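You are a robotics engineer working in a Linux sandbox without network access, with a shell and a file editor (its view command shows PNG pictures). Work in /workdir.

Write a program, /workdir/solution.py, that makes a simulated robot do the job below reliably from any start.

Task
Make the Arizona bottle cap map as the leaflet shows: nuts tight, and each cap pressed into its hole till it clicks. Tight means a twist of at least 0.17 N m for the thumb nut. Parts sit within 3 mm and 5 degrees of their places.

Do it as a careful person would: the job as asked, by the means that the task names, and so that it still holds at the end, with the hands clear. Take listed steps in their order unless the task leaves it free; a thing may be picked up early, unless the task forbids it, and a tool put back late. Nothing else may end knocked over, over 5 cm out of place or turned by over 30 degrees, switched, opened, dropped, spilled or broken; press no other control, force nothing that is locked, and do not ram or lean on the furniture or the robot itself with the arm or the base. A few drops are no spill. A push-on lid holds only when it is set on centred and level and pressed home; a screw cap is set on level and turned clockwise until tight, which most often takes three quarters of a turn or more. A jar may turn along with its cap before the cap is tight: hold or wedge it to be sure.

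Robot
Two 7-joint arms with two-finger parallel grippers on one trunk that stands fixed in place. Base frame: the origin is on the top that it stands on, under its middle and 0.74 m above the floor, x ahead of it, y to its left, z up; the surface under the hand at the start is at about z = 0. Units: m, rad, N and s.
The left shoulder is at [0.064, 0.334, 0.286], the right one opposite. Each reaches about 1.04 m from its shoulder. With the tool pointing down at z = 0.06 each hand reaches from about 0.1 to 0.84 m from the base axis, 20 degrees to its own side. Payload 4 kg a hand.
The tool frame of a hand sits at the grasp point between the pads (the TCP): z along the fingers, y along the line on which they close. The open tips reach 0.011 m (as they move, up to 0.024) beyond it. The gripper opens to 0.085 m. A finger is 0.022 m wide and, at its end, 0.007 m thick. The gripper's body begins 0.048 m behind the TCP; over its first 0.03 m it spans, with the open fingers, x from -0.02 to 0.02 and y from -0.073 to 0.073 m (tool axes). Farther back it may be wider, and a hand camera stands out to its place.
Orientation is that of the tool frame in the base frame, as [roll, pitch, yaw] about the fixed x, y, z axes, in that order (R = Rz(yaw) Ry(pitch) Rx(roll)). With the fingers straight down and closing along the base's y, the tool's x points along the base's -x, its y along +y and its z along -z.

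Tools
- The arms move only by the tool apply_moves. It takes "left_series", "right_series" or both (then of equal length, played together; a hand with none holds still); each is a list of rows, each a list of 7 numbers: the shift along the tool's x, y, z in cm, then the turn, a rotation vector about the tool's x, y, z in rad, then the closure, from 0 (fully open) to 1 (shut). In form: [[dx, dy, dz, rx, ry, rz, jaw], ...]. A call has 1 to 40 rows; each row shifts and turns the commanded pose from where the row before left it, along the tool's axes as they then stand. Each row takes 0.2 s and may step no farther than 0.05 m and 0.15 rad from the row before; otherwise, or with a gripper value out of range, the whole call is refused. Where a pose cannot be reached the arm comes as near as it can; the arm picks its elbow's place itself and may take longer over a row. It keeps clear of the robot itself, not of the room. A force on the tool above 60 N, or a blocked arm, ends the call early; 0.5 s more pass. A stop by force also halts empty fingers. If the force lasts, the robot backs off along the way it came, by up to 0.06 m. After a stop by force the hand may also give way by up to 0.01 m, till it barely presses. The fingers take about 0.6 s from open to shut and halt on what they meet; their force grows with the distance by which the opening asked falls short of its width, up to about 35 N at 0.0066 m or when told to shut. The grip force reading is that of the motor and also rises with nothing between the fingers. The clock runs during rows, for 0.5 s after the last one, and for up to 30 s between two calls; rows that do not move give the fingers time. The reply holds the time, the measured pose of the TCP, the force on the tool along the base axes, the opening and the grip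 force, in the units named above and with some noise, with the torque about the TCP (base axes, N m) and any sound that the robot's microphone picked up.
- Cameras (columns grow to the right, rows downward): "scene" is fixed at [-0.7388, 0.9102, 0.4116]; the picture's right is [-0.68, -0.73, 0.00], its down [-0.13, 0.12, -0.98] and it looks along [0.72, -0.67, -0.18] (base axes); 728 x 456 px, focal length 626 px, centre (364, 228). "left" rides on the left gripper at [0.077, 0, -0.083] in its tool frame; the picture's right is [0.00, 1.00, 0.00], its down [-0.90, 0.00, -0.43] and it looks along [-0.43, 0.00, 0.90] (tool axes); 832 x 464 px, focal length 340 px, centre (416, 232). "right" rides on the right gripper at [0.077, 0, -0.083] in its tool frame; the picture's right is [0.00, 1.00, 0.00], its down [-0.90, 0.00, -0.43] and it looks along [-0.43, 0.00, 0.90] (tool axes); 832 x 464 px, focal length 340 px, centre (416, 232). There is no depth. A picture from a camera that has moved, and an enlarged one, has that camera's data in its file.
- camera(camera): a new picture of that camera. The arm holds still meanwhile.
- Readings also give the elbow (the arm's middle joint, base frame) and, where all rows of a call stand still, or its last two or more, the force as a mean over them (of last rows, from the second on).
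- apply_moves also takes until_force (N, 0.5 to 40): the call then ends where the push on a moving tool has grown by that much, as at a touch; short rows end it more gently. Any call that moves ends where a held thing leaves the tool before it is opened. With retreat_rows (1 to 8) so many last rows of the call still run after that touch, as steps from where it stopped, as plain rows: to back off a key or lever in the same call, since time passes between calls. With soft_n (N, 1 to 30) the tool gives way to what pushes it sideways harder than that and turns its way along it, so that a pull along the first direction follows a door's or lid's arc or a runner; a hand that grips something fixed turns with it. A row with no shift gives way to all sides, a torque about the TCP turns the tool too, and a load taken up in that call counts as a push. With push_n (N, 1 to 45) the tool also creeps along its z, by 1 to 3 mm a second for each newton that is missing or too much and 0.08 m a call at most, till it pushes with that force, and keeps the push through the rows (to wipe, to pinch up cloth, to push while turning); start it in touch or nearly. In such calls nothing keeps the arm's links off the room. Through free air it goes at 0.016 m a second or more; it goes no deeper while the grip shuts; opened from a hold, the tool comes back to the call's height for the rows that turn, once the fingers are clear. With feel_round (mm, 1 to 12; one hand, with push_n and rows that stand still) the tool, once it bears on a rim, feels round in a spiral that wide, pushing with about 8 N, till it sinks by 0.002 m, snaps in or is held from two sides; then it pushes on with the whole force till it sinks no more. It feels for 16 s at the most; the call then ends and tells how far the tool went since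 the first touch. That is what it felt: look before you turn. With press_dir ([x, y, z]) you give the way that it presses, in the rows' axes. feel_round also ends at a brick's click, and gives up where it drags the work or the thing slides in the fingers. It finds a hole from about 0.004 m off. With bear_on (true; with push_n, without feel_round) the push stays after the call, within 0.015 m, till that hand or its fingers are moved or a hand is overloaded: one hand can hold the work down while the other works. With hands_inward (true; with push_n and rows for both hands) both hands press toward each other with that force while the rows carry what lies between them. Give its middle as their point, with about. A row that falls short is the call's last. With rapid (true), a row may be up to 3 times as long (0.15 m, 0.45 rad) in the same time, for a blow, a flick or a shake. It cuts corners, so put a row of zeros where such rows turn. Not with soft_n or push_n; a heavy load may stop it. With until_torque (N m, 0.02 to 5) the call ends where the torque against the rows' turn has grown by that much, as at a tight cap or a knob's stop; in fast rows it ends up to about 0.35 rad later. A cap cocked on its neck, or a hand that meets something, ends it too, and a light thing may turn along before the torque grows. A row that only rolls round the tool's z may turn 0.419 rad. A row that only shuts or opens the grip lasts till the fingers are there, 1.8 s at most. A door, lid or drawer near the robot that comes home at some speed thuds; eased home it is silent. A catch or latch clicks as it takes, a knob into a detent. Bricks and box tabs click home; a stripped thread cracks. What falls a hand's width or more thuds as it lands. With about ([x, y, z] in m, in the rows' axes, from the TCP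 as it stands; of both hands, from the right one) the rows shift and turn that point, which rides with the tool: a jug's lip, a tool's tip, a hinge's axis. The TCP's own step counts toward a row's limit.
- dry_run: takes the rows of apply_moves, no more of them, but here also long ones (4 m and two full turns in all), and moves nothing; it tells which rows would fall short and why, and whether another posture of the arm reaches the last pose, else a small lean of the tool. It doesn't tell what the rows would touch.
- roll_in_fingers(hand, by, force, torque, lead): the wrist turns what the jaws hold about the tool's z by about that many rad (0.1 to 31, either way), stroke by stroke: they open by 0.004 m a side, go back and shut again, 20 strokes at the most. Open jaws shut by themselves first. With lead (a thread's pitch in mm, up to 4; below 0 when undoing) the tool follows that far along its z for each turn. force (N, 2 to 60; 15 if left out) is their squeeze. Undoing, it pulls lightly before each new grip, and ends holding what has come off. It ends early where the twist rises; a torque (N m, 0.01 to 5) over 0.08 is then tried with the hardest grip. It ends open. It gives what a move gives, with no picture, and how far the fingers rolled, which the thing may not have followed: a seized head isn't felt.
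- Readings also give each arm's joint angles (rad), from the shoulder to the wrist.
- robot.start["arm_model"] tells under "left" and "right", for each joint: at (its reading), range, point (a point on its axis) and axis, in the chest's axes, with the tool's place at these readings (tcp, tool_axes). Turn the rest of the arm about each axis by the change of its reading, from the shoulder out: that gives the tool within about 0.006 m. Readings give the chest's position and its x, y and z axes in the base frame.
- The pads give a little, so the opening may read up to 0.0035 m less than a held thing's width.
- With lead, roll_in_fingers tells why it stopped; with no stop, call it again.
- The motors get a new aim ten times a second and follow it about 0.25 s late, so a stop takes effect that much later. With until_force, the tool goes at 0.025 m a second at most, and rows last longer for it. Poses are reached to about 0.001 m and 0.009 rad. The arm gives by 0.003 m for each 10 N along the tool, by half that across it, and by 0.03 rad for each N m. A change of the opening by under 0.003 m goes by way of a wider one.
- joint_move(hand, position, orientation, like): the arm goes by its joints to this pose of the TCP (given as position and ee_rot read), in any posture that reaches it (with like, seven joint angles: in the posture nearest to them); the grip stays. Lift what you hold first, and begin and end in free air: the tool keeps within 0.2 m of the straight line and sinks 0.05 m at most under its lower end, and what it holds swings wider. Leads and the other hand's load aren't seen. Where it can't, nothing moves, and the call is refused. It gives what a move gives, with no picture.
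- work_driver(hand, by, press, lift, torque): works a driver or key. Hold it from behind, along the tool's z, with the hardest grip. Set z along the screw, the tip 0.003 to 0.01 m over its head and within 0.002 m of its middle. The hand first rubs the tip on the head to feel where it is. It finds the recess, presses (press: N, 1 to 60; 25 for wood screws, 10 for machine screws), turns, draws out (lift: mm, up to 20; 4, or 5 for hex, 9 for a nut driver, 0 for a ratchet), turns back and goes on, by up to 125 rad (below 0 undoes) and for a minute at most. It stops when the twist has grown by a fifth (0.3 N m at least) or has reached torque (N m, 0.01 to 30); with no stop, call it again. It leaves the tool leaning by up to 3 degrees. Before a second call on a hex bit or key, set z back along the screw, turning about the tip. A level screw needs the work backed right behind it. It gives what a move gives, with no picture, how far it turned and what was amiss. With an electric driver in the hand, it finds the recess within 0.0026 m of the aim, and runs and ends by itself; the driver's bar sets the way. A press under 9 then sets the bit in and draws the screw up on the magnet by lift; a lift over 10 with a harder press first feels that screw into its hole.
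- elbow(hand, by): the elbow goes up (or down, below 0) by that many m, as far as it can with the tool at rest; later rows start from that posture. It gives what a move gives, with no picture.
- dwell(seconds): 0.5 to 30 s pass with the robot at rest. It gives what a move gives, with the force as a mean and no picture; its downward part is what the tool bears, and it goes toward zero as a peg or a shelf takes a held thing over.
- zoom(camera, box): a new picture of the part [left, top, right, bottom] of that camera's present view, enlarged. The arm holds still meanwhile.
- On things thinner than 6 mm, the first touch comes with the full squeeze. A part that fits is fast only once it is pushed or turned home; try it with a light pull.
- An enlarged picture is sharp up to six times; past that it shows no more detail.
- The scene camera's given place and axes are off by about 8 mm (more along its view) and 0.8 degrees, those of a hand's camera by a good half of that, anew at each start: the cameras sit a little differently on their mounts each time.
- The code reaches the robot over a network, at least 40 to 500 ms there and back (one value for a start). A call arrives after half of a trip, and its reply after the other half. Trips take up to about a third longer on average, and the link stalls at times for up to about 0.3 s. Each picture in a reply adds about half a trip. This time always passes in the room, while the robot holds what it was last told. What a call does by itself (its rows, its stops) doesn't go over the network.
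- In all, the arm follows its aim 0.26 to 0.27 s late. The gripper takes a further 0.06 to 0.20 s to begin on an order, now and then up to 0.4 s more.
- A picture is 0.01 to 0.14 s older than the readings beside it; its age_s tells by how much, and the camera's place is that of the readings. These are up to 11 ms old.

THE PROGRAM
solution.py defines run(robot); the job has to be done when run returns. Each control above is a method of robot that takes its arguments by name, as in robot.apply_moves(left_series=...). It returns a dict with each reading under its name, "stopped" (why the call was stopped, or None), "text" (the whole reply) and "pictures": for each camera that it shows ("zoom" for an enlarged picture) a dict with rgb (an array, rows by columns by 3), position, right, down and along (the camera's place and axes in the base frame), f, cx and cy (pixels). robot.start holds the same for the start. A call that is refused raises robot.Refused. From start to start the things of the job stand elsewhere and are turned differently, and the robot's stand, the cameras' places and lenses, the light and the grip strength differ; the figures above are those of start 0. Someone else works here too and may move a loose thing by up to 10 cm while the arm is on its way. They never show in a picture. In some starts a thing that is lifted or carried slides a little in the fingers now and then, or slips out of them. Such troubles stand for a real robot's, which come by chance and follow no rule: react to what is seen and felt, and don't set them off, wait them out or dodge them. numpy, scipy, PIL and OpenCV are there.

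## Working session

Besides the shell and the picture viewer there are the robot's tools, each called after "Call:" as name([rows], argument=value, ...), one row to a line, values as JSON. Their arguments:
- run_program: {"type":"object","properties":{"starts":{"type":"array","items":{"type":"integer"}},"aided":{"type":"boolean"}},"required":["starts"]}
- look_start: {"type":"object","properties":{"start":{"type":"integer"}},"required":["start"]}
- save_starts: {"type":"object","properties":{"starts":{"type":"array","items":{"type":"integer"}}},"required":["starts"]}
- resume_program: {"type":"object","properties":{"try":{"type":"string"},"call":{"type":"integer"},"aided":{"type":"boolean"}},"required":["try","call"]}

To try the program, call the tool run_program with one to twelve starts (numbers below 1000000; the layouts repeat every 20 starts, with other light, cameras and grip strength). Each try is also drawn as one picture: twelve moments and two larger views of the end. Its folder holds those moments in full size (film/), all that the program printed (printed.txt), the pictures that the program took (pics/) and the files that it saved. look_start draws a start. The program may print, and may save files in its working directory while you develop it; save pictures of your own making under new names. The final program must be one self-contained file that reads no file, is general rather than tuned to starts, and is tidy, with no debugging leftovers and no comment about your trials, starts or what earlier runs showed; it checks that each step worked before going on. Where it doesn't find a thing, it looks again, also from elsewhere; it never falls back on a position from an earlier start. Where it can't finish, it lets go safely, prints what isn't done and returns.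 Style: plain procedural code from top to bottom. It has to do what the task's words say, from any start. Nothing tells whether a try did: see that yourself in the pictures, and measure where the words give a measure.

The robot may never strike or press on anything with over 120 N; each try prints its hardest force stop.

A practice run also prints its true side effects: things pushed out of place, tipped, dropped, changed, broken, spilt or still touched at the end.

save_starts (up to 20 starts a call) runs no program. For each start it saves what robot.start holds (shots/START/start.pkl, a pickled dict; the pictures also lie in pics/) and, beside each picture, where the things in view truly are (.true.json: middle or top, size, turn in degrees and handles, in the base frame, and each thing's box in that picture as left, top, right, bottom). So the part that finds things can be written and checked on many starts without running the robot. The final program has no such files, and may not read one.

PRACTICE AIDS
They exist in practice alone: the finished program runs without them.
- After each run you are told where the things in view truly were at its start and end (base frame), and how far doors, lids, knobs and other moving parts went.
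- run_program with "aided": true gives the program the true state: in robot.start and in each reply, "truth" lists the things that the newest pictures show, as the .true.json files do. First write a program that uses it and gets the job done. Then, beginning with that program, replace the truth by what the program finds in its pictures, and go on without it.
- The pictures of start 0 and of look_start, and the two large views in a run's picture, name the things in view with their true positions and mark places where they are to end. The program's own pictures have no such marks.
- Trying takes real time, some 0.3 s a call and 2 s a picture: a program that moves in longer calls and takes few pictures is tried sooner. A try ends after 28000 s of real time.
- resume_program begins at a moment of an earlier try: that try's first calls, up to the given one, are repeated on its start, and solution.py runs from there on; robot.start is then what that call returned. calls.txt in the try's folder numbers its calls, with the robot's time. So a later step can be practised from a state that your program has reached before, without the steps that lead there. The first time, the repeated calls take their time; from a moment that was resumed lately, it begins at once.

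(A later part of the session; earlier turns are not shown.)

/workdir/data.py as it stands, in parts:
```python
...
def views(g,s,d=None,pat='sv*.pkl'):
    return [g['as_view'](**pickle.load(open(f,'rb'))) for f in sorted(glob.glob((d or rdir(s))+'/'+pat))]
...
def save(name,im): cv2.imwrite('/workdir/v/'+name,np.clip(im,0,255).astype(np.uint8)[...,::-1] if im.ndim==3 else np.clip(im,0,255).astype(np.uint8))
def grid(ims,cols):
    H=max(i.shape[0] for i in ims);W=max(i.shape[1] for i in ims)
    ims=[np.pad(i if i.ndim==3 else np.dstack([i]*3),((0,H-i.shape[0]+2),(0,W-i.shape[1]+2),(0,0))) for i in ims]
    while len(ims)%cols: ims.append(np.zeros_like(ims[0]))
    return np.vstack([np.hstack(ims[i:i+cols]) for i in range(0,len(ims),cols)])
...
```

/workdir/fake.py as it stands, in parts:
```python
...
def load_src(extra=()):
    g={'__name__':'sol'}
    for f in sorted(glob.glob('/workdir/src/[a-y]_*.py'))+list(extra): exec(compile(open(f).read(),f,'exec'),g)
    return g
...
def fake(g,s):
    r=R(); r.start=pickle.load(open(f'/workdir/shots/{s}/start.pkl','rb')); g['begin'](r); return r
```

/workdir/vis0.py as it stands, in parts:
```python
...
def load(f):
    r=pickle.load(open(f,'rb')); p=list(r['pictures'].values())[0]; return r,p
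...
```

```bash
cd /workdir && cat src/d_cam.py src/e_edges.py src/f_calib.py src/k_plan.py src/y_begin.py
```

```text
# ---------------------------------------------------------------- cameras

def mounted(picture, mount):
    """The camera of a picture, corrected by how it truly sits on its mount."""
    given = Rotation.from_matrix(np.array([picture["right"], picture["down"], picture["along"]]).T).as_matrix()
    return {"at": np.array(picture["position"]) + given @ mount[:3],
            "axes": given @ Rotation.from_rotvec(mount[3:]).as_matrix(),
            "f": picture["f"], "centre": np.array([picture["cx"], picture["cy"]])}


def tool_of(picture):
    """The pose of the tool when its camera took a picture."""
    tool = np.array([picture["right"], picture["down"], picture["along"]]).T @ LENS_AXES
    return np.array(picture["position"]) - tool @ LENS, tool


def as_view(hand, picture, opening):
    view = mounted(picture, world["mount"][hand])
    view.update(hand=hand, picture=picture, opening=opening, rgb=picture["rgb"].astype(np.float32))
    return view


def project(view, points):
    local = (np.asarray(points) - view["at"]) @ view["axes"]
    return local[..., :2] / np.maximum(local[..., 2:], 1e-3) * view["f"] + view["centre"]


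def on_level(view, pixels, z):
    """Where the rays through pixels meet the level plane at z."""
    flat = (np.asarray(pixels, float) - view["centre"]) / view["f"]
    rays = np.concatenate([flat, np.ones_like(flat[..., :1])], -1) @ view["axes"].T
    return view["at"] + rays * (z - view["at"][2]) / rays[..., 2:]


def snap(hand, target=None, width=0.06):
    """A picture of the hand's camera; with a target, enlarged to show that width around it."""
    if target is None:
        picture = world["robot"].camera(camera=hand)["pictures"][hand]
    else:
        tcp, tool = pose_of(hand)
        whole = world["robot"].start["pictures"][hand]
        right, down, along = LENS_AXES @ tool.T
        view = mounted(dict(whole, position=tcp + tool @ LENS, right=right, down=down, along=along), world["mount"][hand])
        size = np.array(whole["rgb"].shape[1::-1], float)
        half = size / 2 * np.clip(width * view["f"] / ((target - view["at"]) @ view["axes"][:, 2]) / size[1], 0.17, 1)
        middle = np.clip(project(view, target), half, size - half)
        box = [*(middle - half).tolist(), *(middle + half).tolist()]
        picture = world["robot"].zoom(camera=hand, box=box)["pictures"]["zoom"]
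    return as_view(hand, picture, reading(hand, "gripper_width"))


def look_from(hand, lens, sides, leans=(LENS_TILT,)):
    """Take the camera to a place, with the first side and lean that the arm can take there."""
    side, lean = (v.ravel() for v in np.meshgrid(sides, leans))
    tools = tool_axes(side, lean)
    joints, awkward = postures(hand, np.asarray(lens) - tools @ LENS, tools, 0.0)
    fits = np.isfinite(awkward) & (clearance(hand, joints, reading(hand, "gripper_width"), REST[other_hand(hand)]) > 0.015)
    if not fits.any():
        raise Trouble(f"the {hand} camera cannot get to {np.round(lens, 2)}")
    travel(hand, joints[fits.argmax()])


# ---------------------------------------------------------------- edges in pictures

def sample(view, points, image=None):
    pixels = (project(view, points) - 0.5).astype(np.float32)
    return cv2.remap(view["rgb"] if image is None else image, pixels[..., 0], pixels[..., 1], cv2.INTER_LINEAR)


def unblocked(view):
    """A mask of the pixels that the camera's own hand does not cover."""
    if "free" not in view:
        free = np.ones(view["rgb"].shape[:2], np.float32)
        tcp, tool = tool_of(view["picture"])
        tip, half = tip_reach(view["opening"]), view["opening"] / 2
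        for sign in (-1, 1):
            pad = [(x, sign * (half + y), tip + z) for x in (-0.012, 0.012)
                   for y, z in ((-0.0007, 0.001), (0.008, 0.001), (0.016, -0.007), (-0.0007, -0.04), (0.02, -0.04))]
            links = [(x, sign * y, z) for x in (-0.02, 0.02)
                     for y, z in ((half, tip - 0.038), (half + 0.03, tip - 0.034), (0.075, -0.05), (0.0, -0.05))]
            for corners in (pad, links):
                outline = project(view, tcp + np.array(corners) @ tool.T).clip(-9000, 9000).astype(np.int32)
                cv2.fillConvexPoly(free, cv2.convexHull(outline), 0)
        view["free"] = cv2.erode(free, np.ones((5, 5)), borderValue=0)
    return view["free"]


def in_sight(view, points):
    return sample(view, np.reshape(points, (-1, 1, 3)), unblocked(view)).reshape(np.shape(points)[:-1]) > 0.99


def level_grid(low, high, cell, z):
    """Points of a level plane, with x along the rows and y along the columns."""
    x, y = np.meshgrid(np.arange(low[0], high[0], cell), np.arange(low[1], high[1], cell), indexing="ij")
    return np.stack([x, y, np.full_like(x, z)], -1)


def edge_field(image, blur, faint):
    """Edge directions as doubled angles; of length 1 where the contrast is well above faint."""
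    image = cv2.GaussianBlur(np.log(image + 15), (0, 0), blur)
    slope = (np.gradient(image, axis=0) + 1j * np.gradient(image, axis=1)) * blur
    return ((slope ** 2).sum(-1) / ((np.abs(slope) ** 2).sum(-1) + faint ** 2)).astype(np.complex64)


def match(field, cells, normals):
    """How well an outline lies on edges, for each cell as its origin."""
    size = int(np.abs(cells).max()) + 2
    kernel = np.zeros((2 * size + 1, 2 * size + 1), np.complex64)
    rows, columns = np.round(cells + size).astype(int).T
    np.add.at(kernel, (rows, columns), (normals[:, 0] + 1j * normals[:, 1]) ** 2 / len(cells))
    return sum(cv2.filter2D(np.ascontiguousarray(part(field)), -1, np.ascontiguousarray(part(kernel)),
                            borderType=cv2.BORDER_CONSTANT) for part in (np.real, np.imag))


def peaks(score, apart, least):
    """Rows and columns of the local maxima, the best first."""
    found = np.argwhere((score >= cv2.dilate(score, np.ones((2 * apart + 1,) * 2))) & (score > least))
    return found[np.argsort(-score[tuple(found.T)])]


def circle(centre, radius, count):
    """Points and normals of a flat circle."""
    normals = heading(np.arange(count) * 2 * np.pi / count)[:, :2]
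    return centre + radius * normals, normals


def polygon(corners, spacing):
    """Points and normals along a flat, closed outline."""
    points, normals = [], []
    for a, b in zip(corners, np.roll(corners, -1, 0)):
        count = max(1, int(np.linalg.norm(b - a) / spacing))
        points.append(a + np.outer((np.arange(count) + 0.5) / count, b - a))
        normals.append(np.tile(turned(unit(b - a), np.pi / 2), (count, 1)))
    return np.vstack(points), np.vstack(normals)


def rectangle(half):
    return np.array([(-1, -1), (1, -1), (1, 1), (-1, 1)]) * half


# ---------------------------------------------------------------- calibration

def ring_centre(view, whiteness, centre):
    """The middle of the ring printed on a level cap, or None where no clean ring shows."""
    _, normals = circle(0, 1, 40)
    offsets = np.linspace(-0.0024, 0.0024, 25)
    basis = np.column_stack([normals, np.ones(len(normals))])
    for _ in range(3):
        flat = centre[:2] + normals[:, None] * (RING_RADIUS + offsets)[:, None]
        across = sample(view, np.dstack([flat, np.full(flat.shape[:2], centre[2])]), whiteness)
        across = across - np.linspace(across[:, 0], across[:, -1], len(offsets)).T
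        across *= np.sign(across.sum())
        weight = np.maximum(across - 0.3 * across.max(1, keepdims=True), 1e-9)
        found = weight @ offsets / weight.sum(1)
        change = np.linalg.lstsq(basis, found, rcond=None)[0]
        centre = centre + [change[0], change[1], 0]
    clean = np.std(found - basis @ change) < 0.0003 and abs(change[2]) < 0.0009
    return centre if clean and in_sight(view, centre + 0.011 * heading(SIDES)).all() else None


def rings_in(view):
    """The rings of the caps that stand on their pegs."""
    cell = 0.0008
    grid = level_grid((0.05, -0.6), (0.65, 0.15), cell, CAP_TOP_ON_PEG)
    whiteness = view["rgb"].min(-1)
    off = np.linalg.norm(np.mgrid[-14:15, -14:15], axis=0) * cell - RING_RADIUS
    kernel = (1 - (off / 0.001) ** 2) * np.exp(-(off / 0.001) ** 2 / 2)
    flat = sample(view, grid, whiteness)
    inside = (np.abs(off) < 0.0022).astype(np.float32)
    kernel = ((kernel - np.average(kernel, weights=inside)) * inside).astype(np.float32)
    mean, square = (cv2.filter2D(image, -1, inside / inside.sum()) for image in (flat, flat ** 2))
    score = cv2.filter2D(flat, -1, kernel) / np.sqrt((np.abs(square - mean ** 2) + 4) * inside.sum() * (kernel ** 2).sum())
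    found = [ring_centre(view, whiteness, grid[tuple(at)]) for at in peaks(np.abs(score), 18, 0.35)[:25]]
    return np.array([centre for centre in found if centre is not None]).reshape(-1, 3)


def fit_mount(hand, views):
    """Find how the camera sits on the hand, from the same rings seen from several sides."""
    for _ in range(2):
        places, seen = [], []
        for view in views:
            view.update(mounted(view["picture"], world["mount"][hand]))
            for centre in rings_in(view):
                known = [i for i, place in enumerate(places) if np.linalg.norm(place - centre) < 0.03]
                seen.append((view["picture"], known[0] if known else len(places), project(view, centre)))
                places += [] if known else [centre]

        def misses(x):
            cameras = {id(view["picture"]): mounted(view["picture"], x[:6]) for view in views}
            rings = np.column_stack([x[6:].reshape(-1, 2), np.full(len(places), CAP_TOP_ON_PEG)])
            return np.concatenate([project(cameras[id(picture)], rings[i]) - pixel for picture, i, pixel in seen]
                                  + [x[:6] / [0.03, 0.03, 0.03, 0.06, 0.06, 0.06]])

        if len(seen) - len(places) < 8:
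            return False
        fit = least_squares(misses, [*world["mount"][hand], *np.array(places)[:, :2].ravel()],
                            loss="soft_l1", f_scale=0.2, x_scale=0.001)
        world["mount"][hand] = fit.x[:6]
    for view in views:
        view.update(mounted(view["picture"], fit.x[:6]))
        view.pop("free", None)
    return np.median(np.abs(fit.fun)) < 0.3


# ---------------------------------------------------------------- planning grips

def rate(hand, tcp, tool, opening, closed, but=None, hover=HOVER):
    """The cost of working at each tool pose, coming down from above, and the posture to come from."""
    cost = np.full(len(tcp), np.inf)
    above = np.zeros((len(tcp), 7))
    balls = np.vstack([finger_balls(width) for width in (opening, (opening + closed) / 2, closed)])
    fingers = np.minimum(finger_clearance(tcp, tool, balls, but), finger_clearance(tcp + hover * UP, tool, balls, but))
    for swing in (0.0, 0.5, -0.5):
        tried = np.flatnonzero((fingers > 0.0005) & (cost > 0.8))
        if not len(tried):
            break
        total, gaps = 0, np.inf
        for height in (0, hover):
            joints, awkward = postures(hand, tcp[tried] + height * UP, tool[tried], swing)
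            gaps = np.minimum(gaps, clearance(hand, joints, opening, REST[other_hand(hand)]))
            total = total + awkward / 2
        total = np.where(gaps > 0.004, total + 50 * np.maximum(0, 0.025 - gaps), np.inf)
        better = total < cost[tried]
        cost[tried[better]], above[tried[better]] = total[better], joints[better]
    return cost + 400 * np.maximum(0, 0.002 - fingers), above


def cheapest(hand, tcp, tool, opening, closed, extra=0.0, but=None, hover=HOVER):
    """The best of several tool poses for one hand."""
    cost, above = rate(hand, tcp, tool, opening, closed, but, hover)
    cost = cost + extra + 0.06 * np.abs(above - joints_of(hand)).max(1)
    i = cost.argmin()
    return {"cost": cost[i], "hand": hand, "tcp": tcp[i], "tool": tool[i], "above": above[i],
            "opening": opening, "index": i}


def grips(part, leans):
    """Tool poses that take a part across its round side, with their leans."""
    radius, height = SIZE[part["kind"]]
    axis = part["axis"]
    sides = SIDES if abs(axis[2]) > 0.97 else np.arctan2(axis[1], axis[0]) + np.array([0, np.pi])
    side, lean = (v.ravel() for v in np.meshgrid(sides, leans))
    tool = tool_axes(side, lean)
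    inset = np.interp(np.abs(lean), [0, 0.17, 0.45, 0.8, 1.05], [0.011, 0.010, 0.005, 0, -0.004])
    corner = part["centre"] - GRIP_DEPTH[part["kind"]] * UP - (np.sign(lean) * inset)[:, None] * heading(side)
    tips = corner + 0.011 * np.sign(lean)[:, None] * tool[:, :, 0]
    return tips - tip_reach(2 * radius) * tool[:, :, 2], tool, lean


def plan_grip(hand, part, leans=(0.0,)):
    width = 2 * SIZE[part["kind"]][0]
    tcp, tool, lean = grips(part, leans)
    return cheapest(hand, tcp, tool, width + 0.012, width, 0.8 * np.abs(lean), part)


def plan_put(hand, kind, centre):
    """How to hold a part from straight above at a place."""
    width = 2 * SIZE[kind][0]
    tcp, tool, _ = grips({"kind": kind, "centre": centre, "axis": UP}, (0.0,))
    return cheapest(hand, tcp, tool, width + 0.008, width)


def begin(robot):
    """Start with cautious guesses for the room, until it has been seen."""
    world.clear()
    world.update({"robot": robot, "reply": robot.start, "asked opening": dict.fromkeys(HANDS, FULL_OPEN),
                  "mount": {hand: np.zeros(6) for hand in HANDS}, "blocks": {}, "posts": {}, "loose": [],
                  "back wall": 0.62, "side wall": -0.45, "leaflet": (np.array([0.40, 0.05, 0.0]), 0.35)})
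    world["bases"] = {hand: np.array(robot.start["arm_model"][hand]["point"][0][:2]) for hand in HANDS}


def rise():
    """Draw both hands up and back, clear of the work."""
    for hand in HANDS:
        x, y, z = pose_of(hand)[0]
        slide(hand, np.array([min(x, 0.42), max(y, -0.38), max(z, 0.35)]))
```

```bash
cd /workdir && cat dev.py lg.sh sh.py data.py t2.py t4.py t5.py e7.py e8lib.py
```

```text
import pickle,builtins
LOG=open('log.txt','w')
def log(*a): builtins.print(*a,file=LOG,flush=True)
def keep(name,view):
    pickle.dump({k:v for k,v in view.items() if k in('hand','picture','opening')},open(name+'.pkl','wb'))
    return view
def show(h,tag=''):
    r=world['reply']
    log(tag,h,'t',r['clock'],'p',r[h+'_position'],'F',r[h+'_contact_force'],'w',r[h+'_gripper_width'],'g',r[h+'_grasp_force'],'j',np.round(r[h+'_joint angles'],2).tolist(),'stop',r['stopped'])
    for l in r['text'].split('\n'):
        if not l.startswith(('left_','right_','chest','clock','left joints','right joints','stopped in')): log('   >>',l)
#!/bin/bash
d=${1:-$(ls -d /workdir/runs/* | tail -1)}; echo $d; cut -c1-${W:-220} $d/log.txt | sed 's/ j \[.*\] stop/ stop/' | sed "s/stopped in row/row/; s/the force on the tool changed by as much.*/FORCE/; s/plywood state //; s/bottle //g; s/ stop None//"; tail -1 $d/calls.txt
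import sys
from data import *
d=sys.argv[1]; d=sorted(glob.glob('/workdir/runs/*'))[-1] if d=='.' else d
cols=int(sys.argv[2]);f=float(sys.argv[3]);ims=[]
for n in sys.argv[4:]:
  for fn in sorted(glob.glob(f'{d}/{n}.pkl')):
    im=cv2.resize(pickle.load(open(fn,'rb'))['picture']['rgb'],None,fx=f,fy=f,interpolation=cv2.INTER_AREA); cv2.putText(im,fn.split('/')[-1][:-4],(3,12),0,0.45,(0,255,0),1); ims.append(im)
save('a.png',grid(ims,cols))
from fake import *
import json,cv2
np.set_printoptions(precision=4,suppress=True,linewidth=170)
def rdir(s): return f'/workdir/runs/{"010" if s<10 else "011"}_start{s}'
def views(g,s,d=None,pat='sv*.pkl'):
    return [g['as_view'](**pickle.load(open(f,'rb'))) for f in sorted(glob.glob((d or rdir(s))+'/'+pat))]
def truth(s):
    seen={}
    for f in glob.glob(f'/workdir/shots/{s}/pics/*.true.json'):
        for t in json.load(open(f))['things']: seen[(t['name'],tuple(t['centre']))]=t
    T=list(seen.values())
    extra={0:[(0.052,-0.069,0.006),(0.065,-0.139,0.006)],16:[(0.215,-0.274,0.006)]}.get(s,[])
    return T+[dict(name='spacer',centre=list(c),yaw=0,tilt=0) for c in extra]
def save(name,im): cv2.imwrite('/workdir/v/'+name,np.clip(im,0,255).astype(np.uint8)[...,::-1] if im.ndim==3 else np.clip(im,0,255).astype(np.uint8))
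def grid(ims,cols):
    H=max(i.shape[0] for i in ims);W=max(i.shape[1] for i in ims)
    ims=[np.pad(i if i.ndim==3 else np.dstack([i]*3),((0,H-i.shape[0]+2),(0,W-i.shape[1]+2),(0,0))) for i in ims]
    while len(ims)%cols: ims.append(np.zeros_like(ims[0]))
    return np.vstack([np.hstack(ims[i:i+cols]) for i in range(0,len(ims),cols)])
def ortho(g,v,x0,x1,y0,y1,res,z):
    X,Y=np.meshgrid(np.arange(x1,x0,-res),np.arange(y1,y0,-res),indexing='ij')
    uv=(g['project'](v,np.stack([X,Y,np.full_like(X,z)],-1))-0.5).astype(np.float32)
    return cv2.remap(v['rgb'],uv[...,0],uv[...,1],cv2.INTER_LINEAR)
from fake import *
from scipy.spatial.transform import Rotation
g=load_src(['e7.py']);np.set_printoptions(precision=2,suppress=True,linewidth=160)
def sim(r):
    st=dict(r.start)
    def jm(hand,position,like,orientation):
        st[hand+'_joint angles']=like;st[hand+'_position']=position;st[hand+'_ee_rot']=orientation; r.n+=1; return st
    def am(**k):
        h='left' if 'left_series' in k else 'right'; p,R=g['pose_of'](h)
        for row in k[h+'_series']: p=p+R@np.array(row[:3])/100;R=R@Rotation.from_rotvec(row[3:6]).as_matrix()
        q=g['joints_of'](h)
        for i in range(30):
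            P,A,t,T=g['forward'](h,q);e=np.r_[p-t[0],Rotation.from_matrix(R@T[0].T).as_rotvec()];J=np.hstack([np.cross(A[0],t-P[0]),A[0]]).T;d=np.linalg.pinv(J)@e;q=q+d/max(1,abs(d).max()/0.05)
        return jm(h,p,q,Rotation.from_matrix(R).as_euler('xyz'))
    r.joint_move=jm; r.apply_moves=am; r.n=0
for s in range(20):
    r=fake(g,s);sim(r);o=[]
    try:
        g['rise']()
        for h,lens,sides in g['SURVEY']:
            g['make_room'](h);o.append(r.n);g['look_from'](h,lens,np.radians(sides));o.append(r.n)
    except g['Trouble'] as e: o.append(e)
    print(s,o)
from data import *
import time
g=load_src()
def setup(s):
    fake(g,s);T=truth(s);w=g['world']
    wc=[t for t in T if 'white' in t['name']][0]['centre'];dx,dy=wc[0]-0.301,wc[1]+0.081
    w.update({"back wall":0.685+dx,"side wall":-0.525+dy,"leaflet":(np.array([0.483+dx,0.073+dy,0]),0.215)})
    pl=[t for t in T if 'plaque' in t['name']][0];cu=[t for t in T if 'cutout' in t['name']][0]
    P=np.array([*pl['centre'][:2],np.radians(pl['yaw'])]);C=np.array([*cu['centre'][:2],np.radians(cu['yaw'])])
    w["blocks"]={"plaque":(P,g['PLAQUE_HALF'],0.02),"tray":(np.array([0.333+dx,-0.205+dy,0]),np.array([0.123,0.15]),0.01),"cutout":(C,np.array([0.101,0.12]),0.044)}
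    w["posts"]={"pegs":[(np.array([0.237+dx+0.064*i,-0.081+dy-0.062*j]),0.002,0.018) for i in range(4) for j in range(5)]}
    for t in T:
        if t['name'] in('spacer','thumb nut'):
            tl=np.radians(t['tilt']);ax=np.cos(tl)*g['UP']+np.sin(tl)*g['heading'](np.radians(t['yaw']+90))
            c=np.array(t['centre'],float)
            if t['tilt']==0 and 'nut' in t['name']: c[2]-=0.0005
            w['loose'].append(dict(kind=t['name'].split()[-1],centre=c,axis=ax))
    for i in range(3):
        for j in range(5):
            if not(i==0 and j>2): w['loose'].append(dict(kind='cap',centre=np.array([0.301+dx+0.064*i,-0.081+dy-0.062*j,0.0213]),axis=g['UP']))
    return P,C
if __name__=='__main__':
  for s in range(20):
    P,C=setup(s);o=[];t0=time.time()
    for p in g['world']['loose']:
        c=[g['plan_grip'](h,p)['cost'] for h in g['HANDS']]
        if min(c)>1.2:
            pl=min((g['plan_grip'](h,p,g['LEANS']) for h in g['HANDS']),key=lambda x:x['cost'])
            o.append(f"{p['kind']}({p['centre'][0]:.2f},{p['centre'][1]:.2f}) {min(c):.1f}->{pl['hand'][0]}{pl['cost']:.1f}/{np.degrees(np.arcsin(pl['tool'][2,0])):.0f}")
    print(s,f'{time.time()-t0:.0f}s',' '.join(o))
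from data import *
import time
g=load_src();ims=[]
for s in range(20):
    fake(g,s);V=views(g,s);t0=time.time()
    n=[len(g['rings_in'](v)) for v in V]
    ok=[g['fit_mount'](h,[v for v in V if v['hand']==h]) for h in g['HANDS']]
    wc=np.array([t for t in truth(s) if 'white' in t['name']][0]['centre'][:2])
    e=[]
    for v in V:
        r=g['rings_in'](v)[:,:2]-wc; r-=np.round(r/[0.064,0.062])*[0.064,0.062]; e.append(np.round(np.median(r,0)*1000,1).tolist() if len(r) else None)
    print(s,n,ok,e,'%.1fs'%(time.time()-t0))
    if s in(0,10): ims.append(V[2]['rgb']*(0.5+0.5*g['unblocked'](V[2]))[...,None]+60*(1-g['unblocked'](V[2]))[...,None])
for n in('car1','cai0'):
    fake(g,5);g['world']['mount']['left']=np.load('x5L.npy')[:6];v=g['as_view'](**pickle.load(open(f'runs/021_start5/{n}.pkl','rb')));ims.append(v['rgb']+60*(1-g['unblocked'](v))[...,None])
save('a.png',cv2.resize(grid(ims,2),None,fx=0.6,fy=0.6))
SURVEY=[("left",(0.33,0.24,0.43),(200,)),("left",(0.40,0.10,0.45),(-10,)),("right",(0.43,-0.24,0.43),(10,)),("right",(0.34,-0.22,0.43),(170,)),("left",(0.22,-0.10,0.43),(-110,))]
def run(robot):
    begin(robot)
    rise()
    for k,(h,lens,sides) in enumerate(SURVEY):
        make_room(h); show(other_hand(h),'rest')
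        look_from(h,lens,np.radians(sides)); show(h,'look')
        keep('sv%d'%k,snap(h))
STUD5=np.array([(0.4323,0.1693),(0.4305,0.0303),(0.2345,0.0938)])
def setup5(robot):
    begin(robot)
    world.update({"back wall":0.685,"side wall":-0.525,"leaflet":(np.array([0.483,0.073,0]),0.215)})
    world["blocks"]={"plaque":(np.array([0.325,0.113,np.radians(-91)]),PLAQUE_HALF,0.02),"tray":(np.array([0.333,-0.205,0]),np.array([0.123,0.15]),0.01),"cutout":(np.array([0.329,0.378,np.radians(-85)]),np.array([0.101,0.12]),0.044)}
    world["posts"]={"pegs":[(np.array([0.237+0.064*i,-0.081-0.062*j]),0.002,0.018) for i in range(4) for j in range(5)]}
def held(h,name):
    at,T=pose_of(h); keep(name,snap(h,at+0.02*T[:,2],0.06)); pickle.dump((at,T),open(name+'.pose','wb'))
def P(kind,x,y,z): return dict(kind=kind,centre=np.array([x,y,z]),axis=UP)
def pick(part,to,leans=(0.0,)):
    pl=min((plan_grip(h,part,leans) for h in HANDS),key=lambda p:p['cost']+plan_put(p['hand'],part['kind'],to)['cost'])
    assert pl['cost']<9
    h,tcp,T=pl['hand'],pl['tcp'],pl['tool']
    make_room(h); set_jaws(h,pl['opening']); travel(h,pl['above']); settle(h,tcp+0.02*UP,T); settle(h,tcp,T); show(h,'down')
    set_jaws(h,0); show(h,'shut'); at,T=pose_of(h)
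    slide(h,tcp+0.06*UP,T); show(h,'lifted')
    return h,T.T@(part['centre']-at),np.arcsin(T[2,0])
def carry(h,grip,lean,to):
    T=tool_axes(SIDES,lean); pl=cheapest(h,to-T@grip,T,0.04,0.03); assert pl['cost']<9
    travel(h,pl['above']); return pl['tcp'],pl['tool']
def cutout():
    h='left'; make_room(h)
    pose=np.array([0.329,0.378,np.radians(-85)])
    mid=HOLES[[5,6]].mean(0)
    tcp=placed(pose,mid,0.044+tip_reach(0.045))
    T=tool_axes([pose[2]+np.pi/2,pose[2]-np.pi/2]); pl=cheapest(h,np.tile(tcp+0.005*UP,(2,1)),T,0.045,0.04); T=pl['tool']; log(pl)
    set_jaws(h,0.044); travel(h,pl['above']); settle(h,tcp+0.005*UP,T); held(h,'cu0')
    slide(h,tcp-0.0062*UP,T,step=0.001,until_force=3); show(h,'in')
    set_jaws(h,0.040); show(h,'40')
    slide(h,tcp-0.011*UP,T,step=0.001,until_force=3); show(h,'in2')
    set_jaws(h,0); show(h,'shut'); held(h,'cu1')
    slide(h,tcp+0.04*UP,T,step=0.01); show(h,'up'); keep('cu2',snap(h)); pickle.dump(pose_of(h),open('cu2.pose','wb'))
    s=least_squares(lambda p:(placed(p,STUDS)-STUD5).ravel(),[0.33,0.11,-1.57]); log('map pose',s.x,s.fun)
    T2=Rotation.from_rotvec(UP*(s.x[2]-pose[2])).as_matrix()@T
    tcp=placed(s.x,mid,STUD_TOP+0.006-0.011+tip_reach(0.04))
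    slide(h,tcp+0.04*UP,T2); settle(h,tcp+0.004*UP,T2); show(h,'over'); keep('cu3',snap(h)); pickle.dump(pose_of(h),open('cu3.pose','wb'))
    slide(h,tcp-0.02*UP,T2,step=0.001,until_force=6); show(h,'down'); log('want z',tcp[2]-0.015)
    set_jaws(h,0.043); show(h,'open'); slide(h,pose_of(h)[0]+0.10*UP,step=0.02); show(h,'off'); keep('cu4',snap(h))
def resumed(robot):
    if 'arm_model' not in robot.start or 'left' not in robot.start.get('pictures',{}):
        st=dict(ST0); st.update({k:v for k,v in robot.start.items() if k!='pictures'}); robot.start=st
```

```bash
cd /workdir && cat fake.py st5.py | cut -c1-300 | head -30; ls runs; cat e8.py; ls shots/0 shots/0/pics; python3 -c "
import json
print(json.dumps(json.load(open('shots/0/pics/'+sorted(__import__('os').listdir('shots/0/pics'))[-1])))[:1500])"
```

```text
import pickle,glob,numpy as np
def load_src(extra=()):
    g={'__name__':'sol'}
    for f in sorted(glob.glob('/workdir/src/[a-y]_*.py'))+list(extra): exec(compile(open(f).read(),f,'exec'),g)
    return g
class R:
    class Refused(Exception): pass
def fake(g,s):
    r=R(); r.start=pickle.load(open(f'/workdir/shots/{s}/start.pkl','rb')); g['begin'](r); return r
ST0={'arm_model': {'left': {'at': [0.26826, 0.38659, -0.40631, 1.39487, 0.15202, 1.39068, 2.46667], 'range': [[-3.05433, 3.05433], [-2.19911, 2.19911], [-3.05433, 3.05433], [0.03491, 2.53073], [-3.05433, 3.05433], [-2.04204, 2.04204], [-3.05433, 3.05433]], 'point': [[0.06, 0.33, -0.1283], [0.0614, 0
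ST0["pictures"]={h:dict(rgb=np.zeros((464,832,3)),f=f,cx=416.,cy=232.) for h,f in [('left', 339.5), ('right', 339.5)]}
002_start1
003_start0
004_start5
005_start5
006_start5
007_start5
008_start14
009_start0
009_start1
009_start16
010_start0
010_start1
010_start2
010_start3
010_start4
010_start5
010_start6
010_start7
010_start8
010_start9
011_start10
011_start11
011_start12
011_start13
011_start14
011_start15
011_start16
011_start17
011_start18
011_start19
012_start5
013_start5
014_start5
015_start5
016_start5
017_start5
018_start5
019_start5
020_start5
021_start5
022_start5
023_start5
MAP=np.array([0.328,0.1153,np.radians(-91.2)])
def tr(h,at,rad=0.03):
    r=world['robot'].camera(camera=h); T=[t for t in r['truth'] if 'cap' in t['name'] and np.hypot(*(np.array(t['centre'][:2])-at[:2]))<rad]
    return T[0] if T else None
def brief(h): return 'tip%.4f Fz%.1f w%.4f g%.1f'%(pose_of(h)[0][2]-0.0238,reading(h,'contact_force')[2],reading(h,'gripper_width'),reading(h,'grasp_force'))
def run(robot):
    robot.start=dict(robot.start,pictures=ST0['pictures'])
    setup5(robot); world['blocks']['cutout']=(MAP,np.array([0.101,0.12]),0.038)
    world['asked opening'].update(left=0.04,right=0.03)
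    h='left'
    part=P('cap',0.365,-0.143,0.0212); pl=plan_grip(h,part); T=pl['tool']; set_jaws(h,0.042); travel(h,pl['above'])
    c=np.array([0.365,-0.143]); rng=np.random.default_rng(1)
    tcp=np.array([*c,0.015+0.0234]); settle(h,tcp,T); set_jaws(h,0.027); slide(h,tcp+0.05*UP,T); log(brief(h))
    c=np.array([0.16,-0.06]); slide(h,np.array([*c,0.09]),T); slide(h,np.array([*c,0.03]),T); slide(h,np.array([*c,0.02]),T,step=0.001,until_force=2); set_jaws(h,0.042)
    slide(h,np.array([*c,0.04]),T); t=tr(h,c); c=np.array(t['centre'][:2])
    for z in (0.0030,0.0040,0.0050):
      for w in (0.0255,0.0235,0.019):
       for rel in (0,9,18,27):
        side=np.radians(t['yaw']+rel); s0=np.arctan2(T[1,0],T[0,0]); side+=np.round((s0-side)/np.radians(36))*np.radians(36)
        T2=tool_axes(side)
        tcp=np.array([*c,z+0.0238]); settle(h,tcp,T2); z0=pose_of(h)[0][2]-0.0238
        set_jaws(h,w); a=brief(h)
        slide(h,tcp+0.012*UP,T2); call('dwell',seconds=1); t=tr(h,c)
        log('z%.4f w%.4f rel%2d:'%(z0,w,rel),a,'|',brief(h)[10:],'HELD' if t['centre'][2]>0.005 else '-',t['tilt'],'rel',(np.degrees(side)-t['yaw']).round()%36)
        if t['centre'][2]>0.005: slide(h,tcp+0.001*UP,T2)
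        set_jaws(h,0.042); t=tr(h,c); c=np.array(t['centre'][:2])
shots/0:
pics
start.pkl

shots/0/pics:
000_left.json
000_left.png
000_left.true.json
000_right.json
000_right.png
000_right.true.json
000_scene.json
000_scene.png
000_scene.true.json
{"time_s": 0.0, "things": [{"name": "map plaque", "centre": [0.27, 0.045, 0.024], "size": [0.25, 0.28, 0.047], "yaw": -88.0, "tilt": 0, "foot_top_z": [0.0, 0.047], "box": [256, 281, 427, 346]}, {"name": "plywood state cutout", "centre": [0.258, 0.322, 0.041], "size": [0.202, 0.24, 0.006], "yaw": -85.0, "tilt": 0, "foot_top_z": [0.038, 0.044], "box": [161, 302, 263, 353]}, {"name": "spacer", "centre": [0.559, -0.294, 0.006], "size": [0.018, 0.018, 0.012], "yaw": -152.0, "tilt": 0, "foot_top_z": [0.0, 0.012], "box": [362, 265, 368, 271]}, {"name": "thumb nut", "centre": [0.296, -0.475, 0.008], "size": [0.025, 0.025, 0.015], "yaw": -18.0, "tilt": 0, "foot_top_z": [0.0, 0.015], "box": [472, 271, 482, 278]}, {"name": "thumb nut", "centre": [0.435, -0.383, 0.008], "size": [0.025, 0.025, 0.015], "yaw": 80.0, "tilt": 0, "foot_top_z": [0.0, 0.015], "box": [413, 267, 422, 272]}, {"name": "thumb nut", "centre": [0.456, -0.202, 0.008], "size": [0.025, 0.025, 0.015], "yaw": 150.0, "tilt": 0, "foot_top_z": [0.0, 0.015], "box": [361, 276, 370, 282]}, {"name": "yellow bottle cap", "centre": [0.379, -0.193, 0.021], "size": [0.032, 0.03, 0.006], "yaw": 0.0, "tilt": 0, "foot_top_z": [0.018, 0.024], "box": [377, 278, 390, 283]}, {"name": "red bottle cap", "centre": [0.379, -0.131, 0.021], "size": [0.032, 0.03, 0.006], "yaw": 0.0, "tilt": 0, "foot_top_z": [0.018, 0.024], "box": [360, 282, 372, 287]}, {"name": "yellow bottle cap", "centre": [0.379, -0.255, 0.021], "size": [0.032, 0.03, 0.006], "ya
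```

View /workdir/start0/pics/000_scene.png

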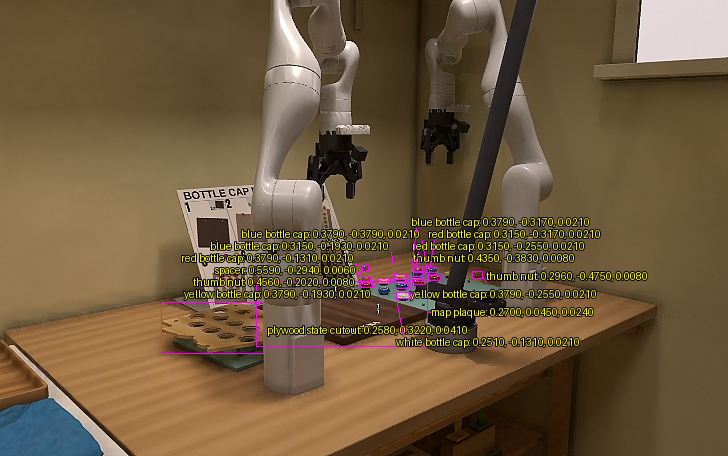

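```bash
cd /workdir && python3 sh.py runs/010_start0 2 0.9 'sv*'
```

```text
(no output)
```

View /workdir/v/a.png

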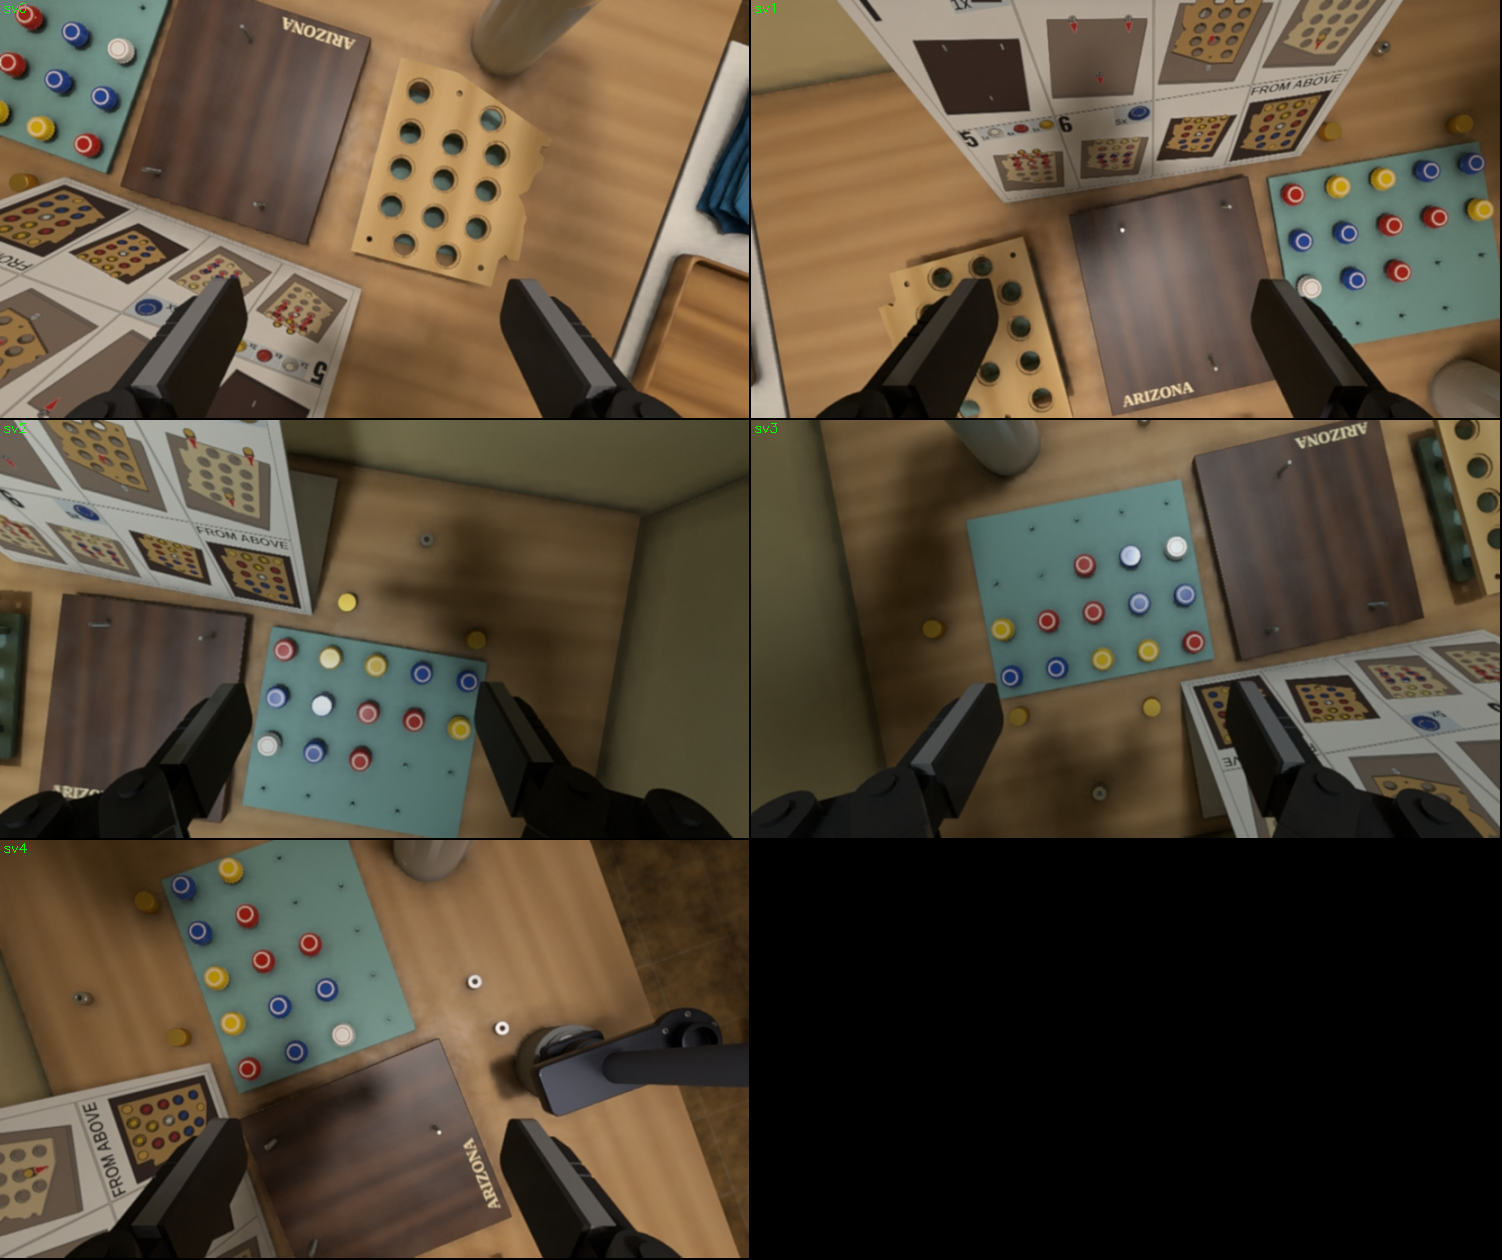

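```bash
cd /workdir && cat > t6.py <<'E'
from data import *
g=load_src()
import os
M={}
for s in range(20):
    fake(g,s);V=views(g,s)
    for h in g['HANDS']: g['fit_mount'](h,[v for v in V if v['hand']==h])
    M[s]=dict(g['world']['mount'])
pickle.dump(M,open('mounts.pkl','wb'))
E
time python3 t6.py; cat >> data.py <<'E'
def ready(g,s):
    fake(g,s); g['world']['mount'].update(pickle.load(open('/workdir/mounts.pkl','rb'))[s]); return views(g,s)
E
python3 -c "
from data import *
g=load_src()
ims=[cv2.resize(ready(g,s)[2]['rgb'],None,fx=0.48,fy=0.48,interpolation=cv2.INTER_AREA) for s in range(20)]
save('a.png',grid(ims,4))"
```

```text
real	0m31.797s
user	0m33.605s
sys	0m0.838s
```

View /workdir/v/a.png

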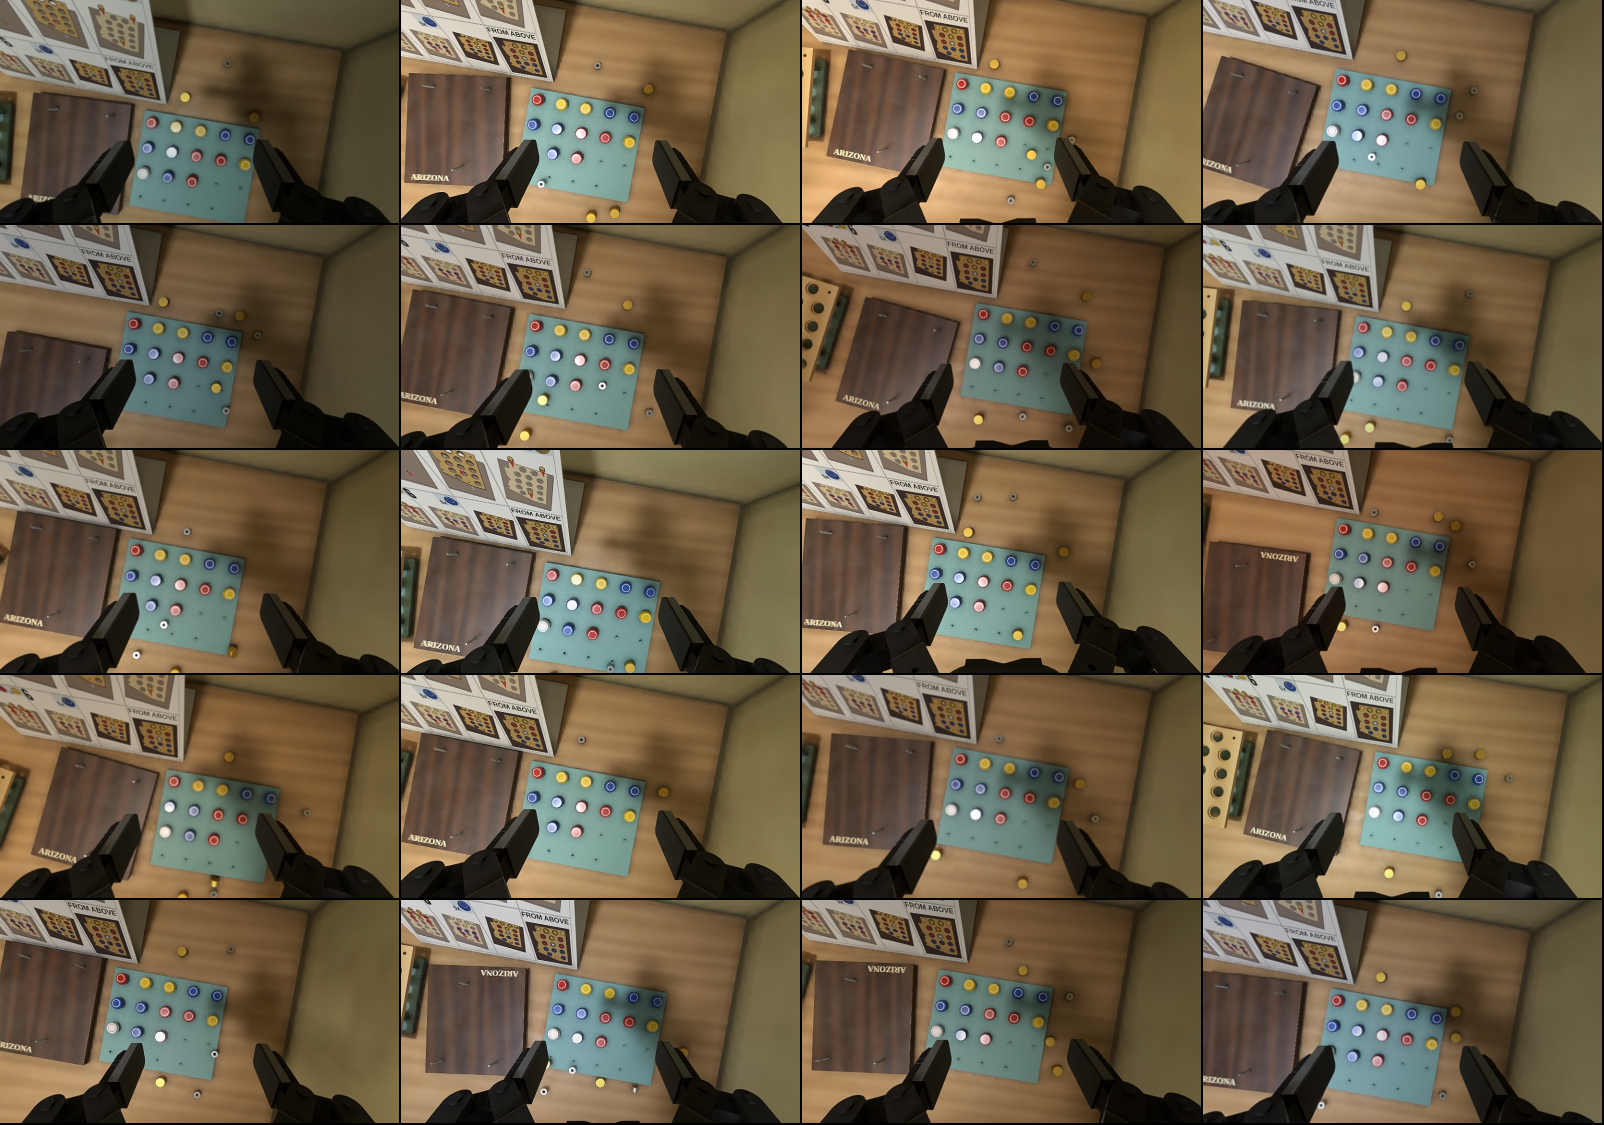

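```bash
cd /workdir && for d in 012 013 014 015 016 017 018 019 020 021 022; do echo $d: $(ls runs/${d}_start5 | grep pkl | sed 's/.pkl//'); done
```

```text
012: sp0 spd0 spo0
013: sp0 sp1 spd0 spd1 spo0 spo1
014: cu0 cu1 cu2 cu3 cu4 sp0 spd0 spo0
015:
016: nu0 nu1 nud0 nud1 nuo0 nuo1 nur00 nur01 nur02 nur10 nur11 nur12
017:
018: ca0 ca1 ca2 cai0 cai1 cai2 cao0 cao1 cao2 cap0 cap1 cap2 car0 car1 car2
019: g0 g1 g2 side side2
020: g0 g2 g3 g6
021: ca0 ca1 ca2 cai0 cai1 cap0 cap1 car0 car1
022:
```

```bash
cd /workdir && python3 - <<'E'
from data import *
L=['013/sp0','013/sp1','013/spd0','013/spo0','014/cu0','014/cu2','014/cu3','014/cu4','016/nu0','016/nu1','016/nud0','016/nuo0','021/ca0','021/cai0','021/car0','021/cap0']
ims=[]
for n in L:
    a,b=n.split('/'); im=cv2.resize(pickle.load(open(f'runs/{a}_start5/{b}.pkl','rb'))['picture']['rgb'],None,fx=.5,fy=.5,interpolation=cv2.INTER_AREA); cv2.putText(im,n,(3,12),0,0.45,(0,255,0),1); ims.append(im)
save('a.png',grid(ims,4))
E
```

```text
(no output)
```

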